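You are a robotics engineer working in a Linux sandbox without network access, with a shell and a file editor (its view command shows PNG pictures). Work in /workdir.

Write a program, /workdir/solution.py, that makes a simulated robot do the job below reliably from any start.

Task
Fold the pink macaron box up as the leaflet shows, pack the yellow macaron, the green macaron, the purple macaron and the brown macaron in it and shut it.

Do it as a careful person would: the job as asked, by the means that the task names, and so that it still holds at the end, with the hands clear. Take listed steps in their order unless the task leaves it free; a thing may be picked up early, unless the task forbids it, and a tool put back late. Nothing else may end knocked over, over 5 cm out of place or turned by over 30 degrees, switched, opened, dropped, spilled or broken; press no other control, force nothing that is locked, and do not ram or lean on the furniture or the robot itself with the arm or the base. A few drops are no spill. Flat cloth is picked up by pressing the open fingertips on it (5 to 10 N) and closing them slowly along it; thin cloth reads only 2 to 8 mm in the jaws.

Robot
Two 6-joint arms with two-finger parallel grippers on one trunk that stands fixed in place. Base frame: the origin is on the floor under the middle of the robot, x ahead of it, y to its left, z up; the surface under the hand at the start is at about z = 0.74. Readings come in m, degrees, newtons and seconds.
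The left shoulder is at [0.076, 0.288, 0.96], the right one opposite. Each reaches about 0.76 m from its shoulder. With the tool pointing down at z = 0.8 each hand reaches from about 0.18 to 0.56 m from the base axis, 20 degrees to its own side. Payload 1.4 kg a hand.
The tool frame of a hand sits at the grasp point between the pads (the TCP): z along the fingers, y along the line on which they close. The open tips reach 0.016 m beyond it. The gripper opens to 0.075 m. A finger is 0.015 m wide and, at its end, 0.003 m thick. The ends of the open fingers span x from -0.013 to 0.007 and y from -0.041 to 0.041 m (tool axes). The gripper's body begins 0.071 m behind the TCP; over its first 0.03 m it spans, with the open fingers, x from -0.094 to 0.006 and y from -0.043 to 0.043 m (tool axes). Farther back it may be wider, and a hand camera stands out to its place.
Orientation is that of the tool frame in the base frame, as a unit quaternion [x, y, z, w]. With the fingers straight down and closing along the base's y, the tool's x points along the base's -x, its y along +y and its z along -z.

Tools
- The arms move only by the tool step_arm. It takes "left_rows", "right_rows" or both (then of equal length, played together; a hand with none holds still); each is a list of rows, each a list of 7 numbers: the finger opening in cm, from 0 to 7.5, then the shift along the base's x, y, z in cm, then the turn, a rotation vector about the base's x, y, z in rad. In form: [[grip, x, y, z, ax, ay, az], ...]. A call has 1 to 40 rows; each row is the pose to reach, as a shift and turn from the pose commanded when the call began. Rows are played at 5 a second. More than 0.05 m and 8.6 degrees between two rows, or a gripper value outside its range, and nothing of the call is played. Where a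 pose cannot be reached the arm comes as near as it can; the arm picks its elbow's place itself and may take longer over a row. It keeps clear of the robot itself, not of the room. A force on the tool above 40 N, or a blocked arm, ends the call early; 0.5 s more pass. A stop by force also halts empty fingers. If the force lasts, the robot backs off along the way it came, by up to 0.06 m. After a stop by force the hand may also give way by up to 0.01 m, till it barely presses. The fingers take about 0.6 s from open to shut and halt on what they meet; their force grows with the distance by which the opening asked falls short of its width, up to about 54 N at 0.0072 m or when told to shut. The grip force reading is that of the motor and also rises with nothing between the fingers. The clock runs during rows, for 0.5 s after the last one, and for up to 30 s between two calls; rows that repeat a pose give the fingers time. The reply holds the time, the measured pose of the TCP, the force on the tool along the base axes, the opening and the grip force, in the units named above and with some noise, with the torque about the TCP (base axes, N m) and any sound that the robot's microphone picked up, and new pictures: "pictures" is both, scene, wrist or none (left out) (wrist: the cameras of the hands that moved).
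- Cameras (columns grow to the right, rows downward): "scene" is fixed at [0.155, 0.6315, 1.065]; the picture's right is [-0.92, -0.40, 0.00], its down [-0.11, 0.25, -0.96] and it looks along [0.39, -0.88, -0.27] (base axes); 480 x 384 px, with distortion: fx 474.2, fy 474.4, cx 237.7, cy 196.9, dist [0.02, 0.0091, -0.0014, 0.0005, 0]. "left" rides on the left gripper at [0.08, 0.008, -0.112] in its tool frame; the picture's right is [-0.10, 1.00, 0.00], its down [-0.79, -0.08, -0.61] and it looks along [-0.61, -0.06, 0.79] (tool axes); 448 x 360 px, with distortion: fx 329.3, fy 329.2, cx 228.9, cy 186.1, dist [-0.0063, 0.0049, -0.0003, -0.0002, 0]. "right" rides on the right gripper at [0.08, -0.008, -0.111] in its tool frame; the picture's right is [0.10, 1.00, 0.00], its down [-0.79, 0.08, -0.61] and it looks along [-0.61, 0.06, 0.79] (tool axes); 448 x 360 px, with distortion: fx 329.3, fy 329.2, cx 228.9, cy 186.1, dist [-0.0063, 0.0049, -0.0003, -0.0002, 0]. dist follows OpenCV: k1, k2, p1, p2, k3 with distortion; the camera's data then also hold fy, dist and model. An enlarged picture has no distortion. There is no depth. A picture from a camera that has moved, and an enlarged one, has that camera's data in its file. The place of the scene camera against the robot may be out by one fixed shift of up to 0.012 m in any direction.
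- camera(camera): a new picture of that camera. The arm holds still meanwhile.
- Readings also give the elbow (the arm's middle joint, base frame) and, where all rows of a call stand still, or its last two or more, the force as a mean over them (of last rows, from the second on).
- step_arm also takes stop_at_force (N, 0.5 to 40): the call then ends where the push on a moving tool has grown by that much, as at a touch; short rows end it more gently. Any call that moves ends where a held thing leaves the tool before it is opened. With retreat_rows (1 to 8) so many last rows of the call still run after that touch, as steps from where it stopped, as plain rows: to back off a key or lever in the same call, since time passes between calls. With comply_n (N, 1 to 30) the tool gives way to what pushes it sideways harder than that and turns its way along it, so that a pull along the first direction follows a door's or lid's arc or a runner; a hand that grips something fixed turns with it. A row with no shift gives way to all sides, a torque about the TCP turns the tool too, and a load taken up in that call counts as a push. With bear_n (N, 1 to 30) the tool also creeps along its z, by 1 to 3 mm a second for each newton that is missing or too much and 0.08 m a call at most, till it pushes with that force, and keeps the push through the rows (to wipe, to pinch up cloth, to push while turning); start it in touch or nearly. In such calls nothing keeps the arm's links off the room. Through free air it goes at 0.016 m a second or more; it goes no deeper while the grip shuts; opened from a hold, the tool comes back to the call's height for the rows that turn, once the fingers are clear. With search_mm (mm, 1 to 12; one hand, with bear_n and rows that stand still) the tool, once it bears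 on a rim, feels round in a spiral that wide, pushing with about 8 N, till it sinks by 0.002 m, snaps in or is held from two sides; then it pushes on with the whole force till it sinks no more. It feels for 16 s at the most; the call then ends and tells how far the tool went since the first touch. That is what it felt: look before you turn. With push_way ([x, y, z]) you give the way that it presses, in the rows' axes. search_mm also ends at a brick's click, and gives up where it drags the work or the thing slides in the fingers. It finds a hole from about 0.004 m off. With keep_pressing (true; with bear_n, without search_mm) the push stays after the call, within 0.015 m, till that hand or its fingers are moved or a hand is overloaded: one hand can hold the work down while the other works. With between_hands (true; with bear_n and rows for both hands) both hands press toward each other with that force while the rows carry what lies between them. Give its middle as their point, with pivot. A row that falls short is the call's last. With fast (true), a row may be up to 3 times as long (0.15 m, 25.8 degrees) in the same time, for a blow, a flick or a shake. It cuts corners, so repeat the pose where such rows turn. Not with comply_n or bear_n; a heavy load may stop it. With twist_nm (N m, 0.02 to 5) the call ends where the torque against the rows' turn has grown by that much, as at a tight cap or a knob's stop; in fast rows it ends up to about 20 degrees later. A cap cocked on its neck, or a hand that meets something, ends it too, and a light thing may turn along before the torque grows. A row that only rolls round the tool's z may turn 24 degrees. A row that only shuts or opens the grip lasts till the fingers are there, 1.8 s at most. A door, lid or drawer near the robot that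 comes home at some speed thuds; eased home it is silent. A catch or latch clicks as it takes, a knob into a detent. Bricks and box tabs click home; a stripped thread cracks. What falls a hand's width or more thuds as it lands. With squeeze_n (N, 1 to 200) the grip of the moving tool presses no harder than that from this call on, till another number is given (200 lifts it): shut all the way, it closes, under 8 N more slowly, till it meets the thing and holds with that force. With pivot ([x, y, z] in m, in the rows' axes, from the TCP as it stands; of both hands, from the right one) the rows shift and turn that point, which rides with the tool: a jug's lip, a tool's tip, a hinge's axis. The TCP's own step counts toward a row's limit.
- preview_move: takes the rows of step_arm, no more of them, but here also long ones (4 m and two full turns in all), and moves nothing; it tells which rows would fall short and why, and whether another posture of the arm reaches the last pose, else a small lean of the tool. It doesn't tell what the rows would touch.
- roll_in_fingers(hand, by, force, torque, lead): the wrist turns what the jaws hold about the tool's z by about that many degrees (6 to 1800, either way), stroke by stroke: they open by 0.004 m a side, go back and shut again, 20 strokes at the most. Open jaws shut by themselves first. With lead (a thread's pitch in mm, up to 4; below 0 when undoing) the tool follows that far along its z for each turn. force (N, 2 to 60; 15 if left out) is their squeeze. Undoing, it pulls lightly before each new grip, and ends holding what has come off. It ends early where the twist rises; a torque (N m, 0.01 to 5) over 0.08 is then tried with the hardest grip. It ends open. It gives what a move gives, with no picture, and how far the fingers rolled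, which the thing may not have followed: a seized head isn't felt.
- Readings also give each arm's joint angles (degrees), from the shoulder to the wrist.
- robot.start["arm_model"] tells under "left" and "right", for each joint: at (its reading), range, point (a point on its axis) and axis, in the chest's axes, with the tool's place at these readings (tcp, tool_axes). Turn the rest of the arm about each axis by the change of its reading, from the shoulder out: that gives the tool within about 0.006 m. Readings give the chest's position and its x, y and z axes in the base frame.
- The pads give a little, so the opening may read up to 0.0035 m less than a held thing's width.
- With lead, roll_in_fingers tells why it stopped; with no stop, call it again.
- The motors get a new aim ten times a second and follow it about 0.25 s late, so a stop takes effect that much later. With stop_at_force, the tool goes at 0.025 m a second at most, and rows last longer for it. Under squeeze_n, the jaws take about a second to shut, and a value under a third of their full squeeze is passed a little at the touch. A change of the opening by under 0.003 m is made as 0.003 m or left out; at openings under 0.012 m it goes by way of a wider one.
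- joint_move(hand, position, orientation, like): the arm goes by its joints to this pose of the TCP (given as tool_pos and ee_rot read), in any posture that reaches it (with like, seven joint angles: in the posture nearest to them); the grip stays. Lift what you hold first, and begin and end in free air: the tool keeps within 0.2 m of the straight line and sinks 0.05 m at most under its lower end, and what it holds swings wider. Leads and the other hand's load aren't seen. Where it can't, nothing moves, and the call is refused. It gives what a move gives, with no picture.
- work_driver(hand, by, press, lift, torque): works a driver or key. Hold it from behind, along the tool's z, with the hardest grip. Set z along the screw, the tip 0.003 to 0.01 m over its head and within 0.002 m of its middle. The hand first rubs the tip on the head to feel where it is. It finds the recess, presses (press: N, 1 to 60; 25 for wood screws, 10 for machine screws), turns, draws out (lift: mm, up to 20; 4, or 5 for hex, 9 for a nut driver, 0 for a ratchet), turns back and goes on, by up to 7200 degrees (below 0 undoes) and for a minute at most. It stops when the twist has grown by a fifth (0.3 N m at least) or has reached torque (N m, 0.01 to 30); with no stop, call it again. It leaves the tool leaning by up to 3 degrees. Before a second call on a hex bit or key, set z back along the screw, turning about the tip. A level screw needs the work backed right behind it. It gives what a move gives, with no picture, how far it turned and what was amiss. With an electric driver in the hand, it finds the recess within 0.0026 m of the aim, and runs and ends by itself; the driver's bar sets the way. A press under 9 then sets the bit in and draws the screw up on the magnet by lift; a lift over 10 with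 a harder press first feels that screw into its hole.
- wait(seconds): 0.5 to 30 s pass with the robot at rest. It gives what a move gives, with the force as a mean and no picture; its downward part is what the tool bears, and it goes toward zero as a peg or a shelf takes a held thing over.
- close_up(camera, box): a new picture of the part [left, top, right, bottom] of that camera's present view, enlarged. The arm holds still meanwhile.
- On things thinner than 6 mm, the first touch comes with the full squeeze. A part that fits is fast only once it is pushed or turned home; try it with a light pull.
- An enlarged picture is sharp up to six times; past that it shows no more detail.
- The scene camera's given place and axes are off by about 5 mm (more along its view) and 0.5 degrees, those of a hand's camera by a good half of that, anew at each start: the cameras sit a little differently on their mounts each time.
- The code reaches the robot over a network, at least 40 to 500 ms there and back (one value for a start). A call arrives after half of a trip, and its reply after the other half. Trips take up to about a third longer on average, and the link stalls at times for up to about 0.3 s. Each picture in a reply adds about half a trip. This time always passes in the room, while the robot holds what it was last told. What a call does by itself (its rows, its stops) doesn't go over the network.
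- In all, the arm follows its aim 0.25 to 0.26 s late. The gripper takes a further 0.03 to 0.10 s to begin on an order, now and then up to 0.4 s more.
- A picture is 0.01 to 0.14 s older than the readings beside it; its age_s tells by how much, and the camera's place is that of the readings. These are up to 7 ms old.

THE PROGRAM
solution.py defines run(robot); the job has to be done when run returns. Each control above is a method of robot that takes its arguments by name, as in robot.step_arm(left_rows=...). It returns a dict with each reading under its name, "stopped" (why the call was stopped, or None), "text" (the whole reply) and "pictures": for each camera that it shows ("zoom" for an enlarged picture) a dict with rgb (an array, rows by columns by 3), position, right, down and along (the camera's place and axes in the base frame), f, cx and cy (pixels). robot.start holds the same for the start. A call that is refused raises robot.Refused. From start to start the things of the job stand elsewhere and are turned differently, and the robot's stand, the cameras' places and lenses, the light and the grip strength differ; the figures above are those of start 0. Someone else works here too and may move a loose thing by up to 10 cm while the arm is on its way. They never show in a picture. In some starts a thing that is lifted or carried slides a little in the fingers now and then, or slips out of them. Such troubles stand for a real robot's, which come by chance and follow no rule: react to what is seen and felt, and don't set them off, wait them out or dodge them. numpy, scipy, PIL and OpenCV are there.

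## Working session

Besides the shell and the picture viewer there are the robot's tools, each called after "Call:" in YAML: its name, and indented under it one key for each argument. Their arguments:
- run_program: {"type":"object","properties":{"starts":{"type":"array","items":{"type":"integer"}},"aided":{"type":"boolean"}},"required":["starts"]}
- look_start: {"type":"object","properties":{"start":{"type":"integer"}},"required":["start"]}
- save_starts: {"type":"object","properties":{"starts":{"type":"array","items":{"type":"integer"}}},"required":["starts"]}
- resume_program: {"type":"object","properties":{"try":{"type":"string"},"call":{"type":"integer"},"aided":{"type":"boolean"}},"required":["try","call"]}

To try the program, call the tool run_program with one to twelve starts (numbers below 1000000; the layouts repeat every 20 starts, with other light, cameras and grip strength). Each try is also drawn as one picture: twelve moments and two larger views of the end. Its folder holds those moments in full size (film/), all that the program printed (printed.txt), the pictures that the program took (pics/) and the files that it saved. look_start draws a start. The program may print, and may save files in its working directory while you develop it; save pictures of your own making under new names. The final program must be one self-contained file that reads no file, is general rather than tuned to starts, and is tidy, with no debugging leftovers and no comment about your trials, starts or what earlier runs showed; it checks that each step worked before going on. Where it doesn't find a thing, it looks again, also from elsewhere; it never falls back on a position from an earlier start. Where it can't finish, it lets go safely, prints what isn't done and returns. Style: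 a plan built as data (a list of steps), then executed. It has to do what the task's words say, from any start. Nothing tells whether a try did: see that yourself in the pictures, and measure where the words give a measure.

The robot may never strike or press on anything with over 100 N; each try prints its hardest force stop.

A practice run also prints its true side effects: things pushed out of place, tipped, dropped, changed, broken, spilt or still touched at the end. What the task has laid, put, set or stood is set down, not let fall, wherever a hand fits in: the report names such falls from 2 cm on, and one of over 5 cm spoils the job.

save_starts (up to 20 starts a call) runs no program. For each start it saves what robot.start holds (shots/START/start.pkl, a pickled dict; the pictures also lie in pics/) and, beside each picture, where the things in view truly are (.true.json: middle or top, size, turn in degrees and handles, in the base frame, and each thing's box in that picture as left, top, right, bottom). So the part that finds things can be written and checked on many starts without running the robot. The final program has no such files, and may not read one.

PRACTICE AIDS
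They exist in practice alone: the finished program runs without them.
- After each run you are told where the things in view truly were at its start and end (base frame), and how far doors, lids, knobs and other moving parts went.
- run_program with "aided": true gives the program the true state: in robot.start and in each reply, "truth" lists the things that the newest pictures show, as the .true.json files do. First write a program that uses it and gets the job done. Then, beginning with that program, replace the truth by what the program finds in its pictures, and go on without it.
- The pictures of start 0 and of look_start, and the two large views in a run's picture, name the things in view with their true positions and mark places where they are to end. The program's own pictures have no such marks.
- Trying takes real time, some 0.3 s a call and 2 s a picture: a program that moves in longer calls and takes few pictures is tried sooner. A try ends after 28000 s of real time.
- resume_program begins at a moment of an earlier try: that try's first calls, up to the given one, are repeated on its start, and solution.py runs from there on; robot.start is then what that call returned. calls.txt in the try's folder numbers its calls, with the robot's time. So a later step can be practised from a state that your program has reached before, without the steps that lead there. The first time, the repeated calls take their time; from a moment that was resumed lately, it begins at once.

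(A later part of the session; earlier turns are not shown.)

```bash
cd /workdir; ls; ls src t; wc -l src/*.py t/*.py
```

```text
dev
pics
runs
shots
solution.py
src
start0
t
src:
a_core.py
b_vision.py
c_calibration.py
d_job.py
e_tray.py
f_lid.py
g_pack.py
y_plan.py

t:
base.py
cal.py
col.py
collect.py
design.py
dry.py
dry_extra.py
harness.py
mk.py
ob.py
  352 src/a_core.py
  313 src/b_vision.py
   86 src/c_calibration.py
  209 src/d_job.py
  209 src/e_tray.py
  193 src/f_lid.py
   91 src/g_pack.py
   57 src/y_plan.py
   29 t/base.py
   19 t/cal.py
   16 t/col.py
   20 t/collect.py
   44 t/design.py
   65 t/dry.py
   12 t/dry_extra.py
   91 t/harness.py
   11 t/mk.py
   26 t/ob.py
 1843 total
```

```bash
cd /workdir; cat src/a_core.py
```

```text
"""Folds the pink macaron box, packs the four macarons and shuts it.

Lengths are in mm and angles in degrees; joint angles alone are in radians.
The world frame is the robot's base frame, raised to the table's top.
The box frame (u, v, z) lies under the middle of the box's floor: u points away
from the robot, v toward the front wall. A frame is a pair (origin, axes).
"""
import re
from collections import namedtuple
from itertools import product

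import cv2
import numpy as np
from scipy.ndimage import map_coordinates
from scipy.optimize import least_squares
from scipy.spatial.transform import Rotation

X, Y, Z = np.eye(3)
ORIGIN = np.zeros(3)
WORLD = (ORIGIN, np.eye(3))
DOWN = np.diag([-1., 1., -1.])
TABLE = 740.


class Trouble(Exception):
    """A step did not go as it should."""


# ---------------------------------------------------------------- geometry

def vec(*values):
    return np.array(values, float)


def cos_sin(angle):
    return np.cos(np.radians(angle)), np.sin(np.radians(angle))


def unit(vector, least=1e-9):
    return vector / max(np.linalg.norm(vector), least)


def cross(a, b):
    return a[..., [1, 2, 0]] * b[..., [2, 0, 1]] - a[..., [2, 0, 1]] * b[..., [1, 2, 0]]


def exp_turn(radians):
    return cv2.Rodrigues(np.asarray(radians, float))[0]


def log_turn(axes):
    if np.trace(axes) < 2.9999:
        return cv2.Rodrigues(axes)[0].ravel()
    return (axes - axes.T)[[2, 0, 1], [1, 2, 0]] / 2


def turn(degrees):
    """The rotation by a rotation vector in degrees."""
    return exp_turn(np.radians(degrees))


def squared(axes):
    """The rotation nearest to a rounded matrix."""
    left, _, right = np.linalg.svd(np.array(axes, float))
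    return left @ right


def compose(*frames):
    origin, axes = WORLD
    for shift, rotation in frames:
        origin, axes = origin + axes @ shift, axes @ rotation
    return origin, axes


def inverse(frame):
    return -frame[1].T @ frame[0], frame[1].T


def about(point, rotation):
    return point - rotation @ point, rotation


def placed(x, y, yaw=0):
    return vec(x, y, 0), turn(yaw * Z)


def lean(yaw, to_u=0, to_v=0):
    """Tool axes: fingers down, turned by yaw, the wrist leaning toward +u and +v."""
    return turn([-to_v, to_u, 0]) @ turn(yaw * Z) @ DOWN


# ---------------------------------------------------------------- the arms

JOINTS = [0, 1, 3, 4, 5, 6]
LINK_MASSES = vec(0, 1.47, .98, .47, .4, .65)
USUAL_TORQUES = vec(0, 8, 4.7, 0, 0, 0)
SERVO_GIVE = 1 / vec(350, 350, 300, 25, 22, 12)
SERVO_LAG = np.radians([.08, .28, .16, .46, .43, .55])
JOINT_FRICTION = vec(.49, 0, .84, .2, .165, .115)
TORQUE_NOISE = vec(.4, .6, .6, .15, .13, .1)
FINGERTIP = vec(0, 0, 16)

# An arm's errors: joint offsets, sag per N m, shift and tilt of its base, shift and tilt of its camera.
OFFSET, SAG, BASE_SHIFT, BASE_TILT, CAMERA_SHIFT, CAMERA_TILT = (
    slice(0, 6), slice(6, 12), slice(12, 15), slice(15, 18), slice(18, 21), slice(21, 24))
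USUAL_ERRORS = np.r_[np.zeros(6), 0, .05, 0, .55, 1.35, 0, np.zeros(12)]
ERROR_SPREAD = np.r_[1.5, 1.5, 1.5, 4, 4, 4, 1e-3, .05, .05, .25, .4, 1e-3,
                     10, 10, 6, .8, .8, .5, 2.5, 2.5, 2.5, .35, .35, .35]


class Chain:
    """An arm's kinematics as its motors read them."""

    def __init__(self, model, chest):
        self.rest = np.radians(np.array(model['at'])[JOINTS])
        self.points = (np.array(model['point'])[JOINTS] + chest) * 1000
        self.axes = np.array(model['axis'])[JOINTS]
        self.axes /= np.linalg.norm(self.axes, axis=1)[:, None]
        self.tool = (np.array(model['tcp']) + chest) * 1000, squared(np.array(model['tool_axes']).T)

    def forward(self, q):
        """The tool's place and axes, and a point and the direction of each joint's axis."""
        shift, rotation = WORLD
        points, axes = [], []
        for point, axis, angle in zip(self.points, self.axes, q - self.rest):
            points.append(rotation @ point + shift)
            axes.append(rotation @ axis)
            step = exp_turn(axis * angle)
            shift, rotation = shift + rotation @ (point - step @ point), rotation @ step
        return rotation @ self.tool[0] + shift, rotation @ self.tool[1], np.array(points), np.array(axes)

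    def solve(self, place, rotation, q):
        for _ in range(40):
            now, turned, points, axes = self.forward(q)
            miss = np.r_[place - now, 150 * log_turn(rotation @ turned.T)]
            if abs(miss).max() < .01:
                break
            jacobian = np.vstack([cross(axes, now - points).T, 150 * axes.T])
            step = np.linalg.solve(jacobian.T @ jacobian + np.eye(6), jacobian.T @ miss)
            q = q + step * min(1, .4 / max(abs(step).max(), 1e-9))
        return q

    def gravity(self, q):
        """The torques of the arm's own weight about its joints."""
        _, rotation, p, axes = self.forward(q)
        centres = np.array([p[0], *(p[1:4] + p[2:5]) / 2, p[5], p[5] + 30 * rotation[:, 2]])
        masses = np.cumsum(LINK_MASSES[::-1])[::-1]
        levers = np.cumsum((LINK_MASSES[:, None] * centres)[::-1], 0)[::-1] - masses[:, None] * p
        return (cross(levers, -9.81e-3 * Z) * axes).sum(1)


class Arm:
    """One arm: its errors, its readings and its last command.

    Poses are those of the point `tip` of the tool, in the frame `frame`.
    """

    def __init__(self, name, start):
        self.name = name
        self.side = 1 if name == 'left' else -1
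        self.chain = Chain(start['arm_model'][name], np.array(start['chest position']))
        self.errors = USUAL_ERRORS.copy()
        self.frame, self.tip = WORLD, FINGERTIP
        self.read(start)
        self.mount = compose(inverse(self.chain.forward(self.q)[:2]), camera_frame(start['pictures'][name]))
        self.white = np.ones(3)
        self.grip = self.width
        self.settle(self.q)

    def read(self, reply):
        def reading(key):
            return np.array(reply[f'{self.name}_{key}'], float)
        self.q = self.chain.solve(reading('tool_pos') * 1000, Rotation.from_quat(reading('ee_rot')).as_matrix(),
                                  np.radians(reading('joint angles')[JOINTS]))
        self.force = reading('mean force' if f'{self.name}_mean force' in reply else 'force')
        self.moment = reading('moment')
        self.width = float(reading('grip_width')) * 1000

    def settle(self, q):
        """Notes that the arm is now commanded to stay at q."""
        self.aim = self.sent = q
        self.way, self.push = np.zeros(6), ORIGIN

    def bend(self, errors, torques):
        return np.radians(errors[OFFSET] + errors[SAG] * (torques - USUAL_TORQUES))

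    def base(self, errors):
        """The frame of the readings, in the world."""
        return compose((errors[BASE_SHIFT] - TABLE * Z, np.eye(3)),
                       about(self.chain.points[0], turn(errors[BASE_TILT])))

    def tool(self, q, errors=None, torques=None):
        """Where the tool truly is in the world."""
        errors = self.errors if errors is None else errors
        torques = self.chain.gravity(q) if torques is None else torques
        return compose(self.base(errors), self.chain.forward(q + self.bend(errors, torques))[:2])

    def lens(self, errors):
        """Where the camera truly is in the tool's frame."""
        return compose(self.mount, (errors[CAMERA_SHIFT], turn(errors[CAMERA_TILT])))

    def pose(self, q):
        place, axes = compose(inverse(self.frame), self.tool(q))
        return place + axes @ self.tip, axes

    def at(self):
        return self.pose(self.q)[0]

    def aimed(self):
        return self.pose(self.aim)[0]

    def solve(self, place, axes, q):
        """The readings at which the tip truly has this pose."""
        goal = compose(inverse(self.base(self.errors)), self.frame, (place - axes @ self.tip, axes))
        offset = np.radians(self.errors[OFFSET])
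        true = self.chain.solve(*goal, q + offset)
        return true - self.bend(self.errors, self.chain.gravity(true - offset))

    def levers(self, q):
        """Joint torques per newton at the tip."""
        place, rotation, points, axes = self.chain.forward(q)
        return cross(axes, place + rotation @ self.tip - points) @ self.base(self.errors)[1].T @ self.frame[1] / 1000

    def give(self, q, push):
        """How far the joints yield when the tip pushes with this force."""
        return (SERVO_GIVE + abs(np.radians(self.errors[SAG]))) * (self.levers(q) @ push)

    def torques(self):
        place, _, points, axes = self.chain.forward(self.q)
        return -(cross(axes, place - points) @ self.force / 1000 + axes @ self.moment)

    def felt(self):
        """The force with which the tip pushes, and where the tip then is."""
        levers = self.levers(self.q)
        push = np.linalg.lstsq(levers / TORQUE_NOISE[:, None],
                               (self.torques() - JOINT_FRICTION * self.way) / TORQUE_NOISE, rcond=None)[0]
        return push, self.pose(self.q - abs(np.radians(self.errors[SAG])) * (levers @ push))[0]

    def route(self, stops, step, angle):
        """Joint commands along stops (place, axes, opening, push); what a stop leaves out stays, but for the push."""
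        rows = []
        q, way, grip, push = self.aim, self.way, self.grip, self.push
        place, axes = self.pose(q)
        for stop in stops:
            to_place, to_axes, to_grip, to_push = (
                old if new is None else np.array(new, float)
                for old, new in zip((place, axes, grip, ORIGIN), (*stop, None, None, None)))
            swing = log_turn(to_axes @ axes.T)
            count = max(1, int(np.ceil(max(np.linalg.norm(to_place - place) / step,
                                           np.degrees(np.linalg.norm(swing)) / angle,
                                           np.linalg.norm(to_push - push) / 4) - .01)))
            for k in np.arange(1, count + 1) / count:
                last, q = q, self.solve(place + (to_place - place) * k, exp_turn(swing * k) @ axes, q)
                way = np.clip(way + (q - last) / np.radians(.04), -1, 1)
                force = push + (to_push - push) * k
                rows.append(dict(aim=q, way=way, push=force, grip=float(grip + (to_grip - grip) * k),
                                 sent=q + SERVO_LAG * way + self.give(q, force)))
            place, axes, grip, push = to_place, to_axes, to_grip, to_push
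        return rows

    def row_count(self, first, second):
        """Into how many rows the way between two commands has to be cut."""
        (a, a_axes), (b, b_axes) = self.chain.forward(first)[:2], self.chain.forward(second)[:2]
        swing = np.degrees(np.linalg.norm(log_turn(b_axes @ a_axes.T)))
        return int(np.ceil(max(np.linalg.norm(b - a) / 46, swing / 8.2, 1)))

    def encode(self, rows):
        """Rows as step_arm takes them."""
        place, axes = self.chain.forward(self.sent)[:2]
        poses = [self.chain.forward(row['sent'])[:2] for row in rows]
        return [[float(np.clip(row['grip'], 0, 75)) / 10, *((p - place) / 10).tolist(), *log_turn(r @ axes.T).tolist()]
                for row, (p, r) in zip(rows, poses)]


class Hands:
    """Moves the two arms and takes their pictures."""

    def __init__(self, robot):
        self.robot = robot
        self.left, self.right = self.arms = Arm('left', robot.start), Arm('right', robot.start)
        self.heard = ''

    def other(self, arm):
        return self.right if arm is self.left else self.left

    def call(self, control, **arguments):
        reply = getattr(self.robot, control)(**arguments)
        if 'left_tool_pos' in reply:
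            for arm in self.arms:
                arm.read(reply)
        self.heard += ''.join(re.findall(r'heard:.*', reply['text']))
        return reply

    def move(self, arm, *stops, **options):
        self.move_both({arm: stops}, **options)

    def move_both(self, stops, step=25, angle=7, hold=1, **options):
        """Leads each arm along its stops, with at most `step` and `angle` to a row."""
        routes = {arm: arm.route(its_stops, step, angle) for arm, its_stops in stops.items()}
        length = max(map(len, routes.values())) + hold
        rows = {arm: [] for arm in routes}
        for i in range(length):
            ends = {arm: (rows[arm][-1]['sent'] if i else arm.sent, route[min(i, len(route) - 1)])
                    for arm, route in routes.items()}
            count = max(arm.row_count(first, row['sent']) for arm, (first, row) in ends.items())
            for arm, (first, row) in ends.items():
                rows[arm] += blend(first, row, count)
        self.play(rows, options)

    def play(self, rows, options):
        restarts = 0
        while any(rows.values()):
            reply = self.call('step_arm', **{f'{arm.name}_rows': arm.encode(rows[arm][:40]) for arm in rows}, **options)
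            if reply['stopped']:
                for arm in self.arms:
                    arm.settle(arm.q)
                restarts += 1
                if 'left the tool' not in reply['text'] or restarts > 3:
                    raise Trouble(f"the move was stopped: {reply['stopped']}")
                done = int(re.search(r'stopped in row (\d+)', reply['text']).group(1)) - 1
                rows = {arm: blend(arm.q, rows[arm][done], 4) + rows[arm][done + 1:] for arm in rows}
                continue
            for arm in rows:
                vars(arm).update(rows[arm][:40][-1])
            if 'short' in reply['text']:
                for arm in rows:
                    arm.settle(arm.q)
                raise Trouble('a pose was out of reach')
            rows = {arm: rows[arm][40:] for arm in rows}

    def swing(self, arm, place, axes):
        """Moves an arm by its joints through free air; this also makes its command exactly known."""
        q = arm.solve(np.array(place, float), axes, arm.q)
        place, axes = arm.chain.forward(q)[:2]
        self.call('joint_move', hand=arm.name, position=(place / 1000).tolist(),
                  orientation=Rotation.from_matrix(axes).as_quat().tolist(),
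                  like=np.insert(np.degrees(q), 2, 0).tolist())
        arm.settle(q)

    def picture(self, arm):
        return dict(self.call('camera', camera=arm.name)['pictures'][arm.name], q=arm.q)

    def look(self, arm):
        return View(arm, self.picture(arm))


def blend(first, row, count):
    return [dict(row, sent=first + (row['sent'] - first) * k / count) for k in range(1, count + 1)]


def camera_frame(picture):
    return np.array(picture['position']) * 1000, squared(np.c_[picture['right'], picture['down'], picture['along']])
```

```bash
cd /workdir; cat src/b_vision.py
```

```text
# ---------------------------------------------------------------- the card

class Panel:
    """A flat part of the card, with the crease that joins it to its parent."""

    def __init__(self, parent, crease, outward, corners, cut):
        self.parent, self.crease, self.axis = parent, vec(*crease, 1.5), vec(outward[1], -outward[0], 0)
        self.corners = np.c_[np.array(corners, float), np.full(len(corners), 1.5)]
        sides = np.roll(self.corners, -1, 0) - self.corners
        lengths = np.linalg.norm(sides, axis=1)
        self.normals = cross(sides, Z) / lengths[:, None]
        self.normals *= np.sign(self.normals[0] @ (self.corners[0] - self.corners.mean(0)))
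        self.reach = (self.normals * self.corners).sum(1)
        marks = [(i, along) for i, length in enumerate(lengths) if length > 9
                 for along in np.linspace(3, length - 3, max(2, int(length / 4))) / length]
        self.marks = np.array([self.corners[i] + along * sides[i] for i, along in marks])
        self.mark_normals = self.normals[[i for i, _ in marks]]
        self.mark_cut = np.array([cut[i] == 'x' for i, _ in marks])


def card_panels():
    """The blank; 'x' marks an edge that is cut, '-' one that is creased."""
    def band(width, v, end_width, end_v):
        return [(-width, v), (width, v), (end_width, end_v), (-end_width, end_v)]
    panels = {
        'floor': Panel(None, (0, 0), (0, 1), band(71.5, -76.5, 71.5, 76.5), '----'),
        'front': Panel('floor', (0, 76.5), (0, 1), band(71.5, 76.5, 71.5, 124.6), '-x-x'),
        'ridge': Panel('front', (0, 124.6), (0, 1), band(68, 124.6, 68, 131.4), '----'),
        'inner': Panel('ridge', (0, 131.4), (0, 1), band(68, 131.4, 64.5, 176), '-x-x'),
        'back': Panel('floor', (0, -76.5), (0, -1), band(71.5, -76.5, 71.5, -124.7), '-x-x'),
        'lid': Panel('back', (0, -124.7), (0, -1), band(67.3, -124.7, 67.3, -267.8), '----'),
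        'flap': Panel('lid', (0, -267.8), (0, -1), band(61.5, -267.8, 50.5, -307.5), '-xxx')}
    for side, s in (('far', 1), ('near', -1)):
        def flipped(corners, t=1):
            return [(s * u, t * v) for u, v in corners]
        panels[side] = Panel('floor', (s * 71.5, 0), (s, 0),
                             flipped([(71.5, -73), (119.5, -73), (119.5, 73), (71.5, 73)]), '-x--')
        for end, t in (('front', 1), ('back', -1)):
            panels[f'{side} {end} ear'] = Panel(side, (0, t * 73), (0, t), flipped(
                [(74.5, 73), (118, 73), (118, 113), (107, 131), (74.5, 131)], t), '-xxxx')
        panels[f'{side} wing'] = Panel('lid', (s * 67.2, 0), (s, 0), flipped(
            [(67.3, -132.5), (79, -137.5), (90, -147), (99, -160), (106, -175), (106, -246), (67.3, -262)]), 'xxxxxx-')
        panels[f'{side} tab'] = Panel('inner', (0, 176), (0, 1), flipped(
            [(22, 176), (55, 176), (54, 179), (23, 179)]), '--x-')
    return panels


PANELS = card_panels()


def box_frame(state):
    """A state holds the box's x, y and yaw, the angle of each crease, and z, roll and pitch where it is lifted."""
    return (vec(state['x'], state['y'], state.get('z', 0)),
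            turn(state['yaw'] * Z) @ turn([state.get('roll', 0), state.get('pitch', 0), 0]))


def panel_frames(state, frame=WORLD):
    frames = {None: frame}
    for name, panel in PANELS.items():
        frames[name] = frames[panel.parent]
        if state.get(name):
            frames[name] = compose(frames[name], about(panel.crease, turn(state[name] * panel.axis)))
    del frames[None]
    return frames


# ---------------------------------------------------------------- seeing

PINK = vec(1, -1.55, .55)


def white_of(pictures):
    """The table's colour in these pictures of one camera."""
    pixels = np.vstack([cv2.GaussianBlur(p['rgb'].astype('f4'), (0, 0), 1.5)[::4, ::4].reshape(-1, 3) for p in pictures])
    light = pixels.mean(1)
    bright = (pixels.max(1) < 250) & (light > .6 * np.percentile(light, 95))
    colours = pixels[bright] / light[bright, None]
    pink = colours @ PINK
    return np.median(colours[abs(pink - np.percentile(pink, 15)) < .05], 0)


class View:
    """A picture of a hand's camera, with the camera's true place."""
    SHRINK = 4

    def __init__(self, arm, picture):
        self.arm, self.picture = arm, picture
        self.q = arm.chain.solve(*compose(camera_frame(picture), inverse(arm.mount)), picture['q'])
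        self.torques = arm.chain.gravity(self.q)
        self.renew()
        rgb = cv2.GaussianBlur(picture['rgb'].astype('f4'), (0, 0), .6) / arm.white
        self.light, self.pink = rgb.mean(2), rgb @ PINK
        smooth = cv2.GaussianBlur(rgb, (0, 0), .9)
        self.colour = smooth / (smooth.mean(2, keepdims=True) + 5)
        red, green, blue = self.colour.transpose(2, 0, 1)
        self.card = (self.colour @ PINK > .2) & (red > blue + .08) & (blue > green - .06)
        self.level = np.percentile(np.where(self.card, self.light / .7, self.light), 88)
        self.dark = (self.light < .42 * self.level) & ~self.card
        votes = np.where(self.card, 1, np.where(self.dark, 0, -1)).astype('f4')
        self.votes = cv2.resize(votes, None, fx=1 / self.SHRINK, fy=1 / self.SHRINK, interpolation=cv2.INTER_AREA)

    def renew(self):
        self.camera = self.camera_with(self.arm.errors)

    def camera_with(self, errors):
        return compose(self.arm.tool(self.q, errors, self.torques), self.arm.lens(errors))

    def pixels(self, points):
        """Pixels of points given in the camera's frame."""
        lens = self.picture
        flat = np.clip(points[..., :2] / np.maximum(points[..., 2:], 10), -3, 3)
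        x, y = flat[..., 0], flat[..., 1]
        k1, k2, p1, p2, _ = lens.get('dist', np.zeros(5))
        r = np.minimum(x * x + y * y, 1.5)
        gain = 1 + r * (k1 + r * k2)
        return np.stack([lens['cx'] + lens['f'] * (x * gain + 2 * p1 * x * y + p2 * (r + 2 * x * x)),
                         lens['cy'] + lens.get('fy', lens['f']) * (y * gain + p1 * (r + 2 * y * y) + 2 * p2 * x * y)], -1)

    def project(self, points):
        return self.pixels((points - self.camera[0]) @ self.camera[1])

    def ground(self, pixels, height):
        """The points at this height that the pixels show."""
        lens = self.picture
        rays = np.c_[(pixels - (lens['cx'], lens['cy'])) / lens['f'], np.ones(len(pixels))] @ self.camera[1].T
        return self.camera[0] + rays * (height - self.camera[0][2]) / rays[:, 2:]

    def cover(self, corners):
        """A small mask of the card, from the corners of all its panels in the world."""
        points = np.round(((self.project(corners) + .5) / self.SHRINK - .5) * 8).astype('i4')
        mask = np.zeros(self.votes.shape, 'u1')
        for polygon in CORNER_SLICES:
            cv2.fillConvexPoly(mask, points[polygon], 1, shift=3)
        return mask

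    def outline(self, frames, wanted=PANELS):
        """The marks of the card where pink has to end in this picture: panel, point on it, pixel, outward normal."""
        eye = self.camera[0]
        names, local, points, outward, beyond, bare = [], [], [], [], [], []
        for name in wanted:
            panel, (origin, axes) = PANELS[name], frames[name]
            marks = panel.marks + 1.5 * np.sign((eye - origin) @ axes[:, 2] - 1.5) * Z
            world, normals = marks @ axes.T + origin, panel.mark_normals @ axes.T
            here = self.project(world)
            along = self.project(world + cross(normals, axes[:, 2])) - here
            across = along[:, ::-1] * (1, -1) / (np.linalg.norm(along, axis=1)[:, None] + 1e-9)
            spread = ((self.project(world + normals) - here) * across).sum(1)
            across *= np.sign(spread)[:, None]
            edge = ((self.project((2 * panel.marks - marks) @ axes.T + origin) - here) * across).sum(1)
            keep = (abs(spread) > .2) & ((world - eye) @ self.camera[1][:, 2] > 30)
            names += [name] * keep.sum()
            local.append(marks[keep])
            points.append(world[keep])
            outward.append(across[keep])
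            beyond.append((here + 4 * across)[keep])
            bare.append((panel.mark_cut & (edge > 2))[keep])
        names, (local, points, outward, beyond, bare) = np.array(names), map(np.concatenate, (local, points, outward, beyond, bare))
        pixels = self.project(points)
        rays = np.c_[(beyond - (self.picture['cx'], self.picture['cy'])) / self.picture['f'], np.ones(len(beyond))] @ self.camera[1].T
        keep = ((pixels > 3) & (pixels < vec(*self.light.shape[::-1]) - 4)).all(1)
        for name, (origin, axes) in frames.items():
            panel, start = PANELS[name], (eye - origin) @ axes
            for towards, margin in ((points - eye, 1.5), (rays, .5)):
                towards = towards @ axes
                share = (1.5 - start[2]) / (towards[:, 2] + 1e-9)
                hit = (share > 0) & ((start + towards * share[:, None]) @ panel.normals.T < panel.reach + margin).all(1)
                keep &= ~(hit & (names != name) & (share < .985 if margin > 1 else ~bare))
        return names[keep], local[keep], pixels[keep], outward[keep]

    def edges(self, pixels, normals, reach):
        """Where the pink ends along each normal, whether it does so, and whether something dark hides the place."""
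        steps = np.arange(-reach - 3, reach + 3.01, .5)
        line = pixels[:, None] + normals[:, None] * steps[:, None]
        pink, light, card, dark = (map_coordinates(image, [line[..., 1], line[..., 0]], order=1, mode='nearest')
                                   for image in (self.pink, self.light, self.card * 1., self.dark * 1.))
        drop = (pink[:, 3:-9] - pink[:, 9:-3]) * card[:, 1:-11]
        best = np.argmax(drop * (1 - .4 * abs(steps[6:-6]) / reach), 1)
        window = np.arange(len(pixels))[:, None], best[:, None] + np.arange(13)
        high, low = pink[window][:, :4].mean(1), pink[window][:, 8:].min(1)
        share = np.clip((pink[window][:, 2:11] - low[:, None]) / np.maximum(high - low, 1)[:, None], 0, 1)
        offsets = steps[best + 2] + (np.minimum.accumulate(share, 1).sum(1) - .5) * .5
        found = (high > 8) & (low < .5 * high) & (card[window][:, 1] > .5) & (light[window][:, 9:].max(1) > .7 * light[window][:, 1])
        middle = len(steps) // 2
        return pixels + normals * offsets[:, None], found, dark[:, middle + 2:middle + 7].min(1) > .5


CORNER_ENDS = np.cumsum([0] + [len(panel.corners) for panel in PANELS.values()])
CORNER_SLICES = [slice(a, b) for a, b in zip(CORNER_ENDS, CORNER_ENDS[1:])]


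def corners_of(state):
    """The corners of all panels in the box's frame."""
    return np.vstack([PANELS[name].corners @ axes.T + origin for name, (origin, axes) in panel_frames(state).items()])


def overlap(views, state, corners=None):
    """How well the card in this state covers the pink of the views, and nothing else."""
    origin, axes = box_frame(state)
    corners = (corners_of(state) if corners is None else corners) @ axes.T + origin
    return sum(float((view.cover(corners) * view.votes).sum()) for view in views)


def search(views, state, reach, swing):
    """The place within reach and swing of the state's at which the card covers the pink best."""
    corners = corners_of(state)
    for step, turn_step, count, turn_count in ((20, 9, round(reach / 20), round(swing / 9)), (8, 4, 2, 2), (3, 1.5, 2, 2)):
        span, turns = range(-count, count + 1), range(-turn_count, turn_count + 1)
        state = max((dict(state, x=state['x'] + i * step, y=state['y'] + j * step, yaw=state['yaw'] + k * turn_step)
                     for i in span for j in span for k in turns), key=lambda s: overlap(views, s, corners))
    return state


class Fit:
    """The state that puts the card's edges on those of the views.

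    `spreads` names the parts of the state that may change, and by about how much.
    `matched` gives for each panel how many of its marks lie on an edge, and how many ought to.
    """

    def __init__(self, views, state, spreads, reaches=(10, 5, 3)):
        keys, scale = list(spreads), vec(*spreads.values())
        first, change = vec(*(state.get(key, 0) for key in keys)), np.zeros(len(keys))

        def state_at(change):
            return dict(state, **dict(zip(keys, first + change * scale)))

        def misses(change):
            now = state_at(change)
            frames = panel_frames(now, box_frame(now))
            return np.concatenate([((view.project(local @ frames[name][1].T + frames[name][0]) - edges) * normals).sum(1)
                                   for view, name, local, edges, normals in pairs] + [change])

        for reach in reaches:
            pairs, self.matched = [], {name: np.zeros(2) for name in PANELS}
            frames = panel_frames(state_at(change), box_frame(state_at(change)))
            for view in views:
                names, local, pixels, normals = view.outline(frames)
                edges, found, hidden = view.edges(pixels, normals, reach)
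                close = found & (np.linalg.norm(edges - pixels, axis=1) < 2)
                for name in np.unique(names):
                    own = names == name
                    self.matched[name] += (own & close).sum(), (own & (close | ~hidden)).sum()
                    pairs.append((view, name, local[own & found], edges[own & found], normals[own & found]))
            soft = max(.6, reach / 5)
            for _ in range(3):
                miss = misses(change)
                jacobian = np.transpose([misses(change + 1e-3 * step) - miss for step in np.eye(len(keys))]) / 1e-3
                weights = np.r_[1 / (1 + (miss[:-len(keys)] / soft) ** 2) / 3, np.ones(len(keys))]
                self.information = jacobian.T @ (jacobian * weights[:, None])
                change = change - np.linalg.solve(self.information, jacobian.T @ (miss * weights))
        self.state = state_at(change)
        self.doubt = dict(zip(keys, np.sqrt(np.diag(np.linalg.inv(self.information))) * scale))
        self.information = (self.information - np.eye(len(keys))) / np.outer(scale, scale)
        self.count, expected = sum(self.matched.values())
        self.share = self.count / max(expected, 1)


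def grid(ranges, step=5):
    """All ways in which creases can stand within their ranges."""
    return [dict(zip(ranges, angles)) for angles in product(*(range(low, high + 1, step) for low, high in ranges.values()))]


def scan(views, state, choices):
    """The state with that choice of crease angles which suits the views best."""
    moved = []
    for name, panel in PANELS.items():
        moved += [name] * (name in choices[0] or panel.parent in moved)

    def score(trial):
        total = overlap(views, trial) / 4
        for view in views:
            names, _, pixels, normals = view.outline(panel_frames(trial, box_frame(trial)), moved)
            edges, found, hidden = view.edges(pixels, normals, 3)
            total += np.where(found, 1 - np.linalg.norm(edges - pixels, axis=1) / 4, -.3 * ~hidden).sum()
        return total
    return max((dict(state, **choice) for choice in choices), key=score)


# ---------------------------------------------------------------- the macarons

MACARON_COLOURS = dict(yellow=(1.25, 1.14, .61), green=(1.01, 1.18, .81), purple=(.99, .84, 1.17), brown=(1.24, .96, .8))
OTHER_COLOURS = [(1, 1, 1), (1.19, .88, .93), (1.3, .84, .86)]
MACARON_SHAPE = np.array([(radius * np.cos(a), radius * np.sin(a), z) for a in np.linspace(0, 2 * np.pi, 16, endpoint=False)
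                          for radius, z in ((19, 0), (23, 4), (23, 18), (14, 23))])
PLATE_TOP = 6.


def find_macarons(view, colour, height=PLATE_TOP):
    """Where macarons of this colour stand at this height in the view: a list of (score, place), the best first."""
    shades = view.colour / (view.colour.mean(2, keepdims=True) + 1e-3)
    distances = np.linalg.norm(shades[..., None, :] - vec(*MACARON_COLOURS.values(), *OTHER_COLOURS), axis=3)
    own = (distances.argmin(2) == list(MACARON_COLOURS).index(colour)) & (distances.min(2) < .25) & (view.light > .13 * view.level)
    own = cv2.morphologyEx(cv2.medianBlur(own.astype('u1'), 5), cv2.MORPH_CLOSE, np.ones((5, 5)))

    def score(place):
        inside = np.zeros(own.shape, 'u1')
        cv2.fillConvexPoly(inside, cv2.convexHull((view.project(MACARON_SHAPE + place) * 8).astype('i4')), 1, shift=3)
        around = cv2.dilate(inside, np.ones((13, 13))) > inside
        inside = inside > 0
        return (own[inside].sum() - 1. * (inside & (own == 0) & ~view.dark).sum() - own[around].sum()) / max(inside.sum(), 300)

    found = []
    _, _, sizes, centres = cv2.connectedComponentsWithStats(own)
    for size, centre in zip(sizes[1:, 4], centres[1:]):
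        place = view.ground(centre[None], height + 12)[0] - 12 * Z
        depth = (place - view.camera[0]) @ view.camera[1][:, 2]
        if 80 < depth < 600 and 450 < size * (depth / view.picture['f']) ** 2 < 2800:
            for step in (5, 5, 2, 2, 1):
                place = max((place + step * vec(i, j, 0) for i in (0, -1, 1) for j in (0, -1, 1)), key=score)
            found.append((score(place), place))
    return sorted((entry for entry in found if entry[0] > .45), key=lambda entry: -entry[0])
```

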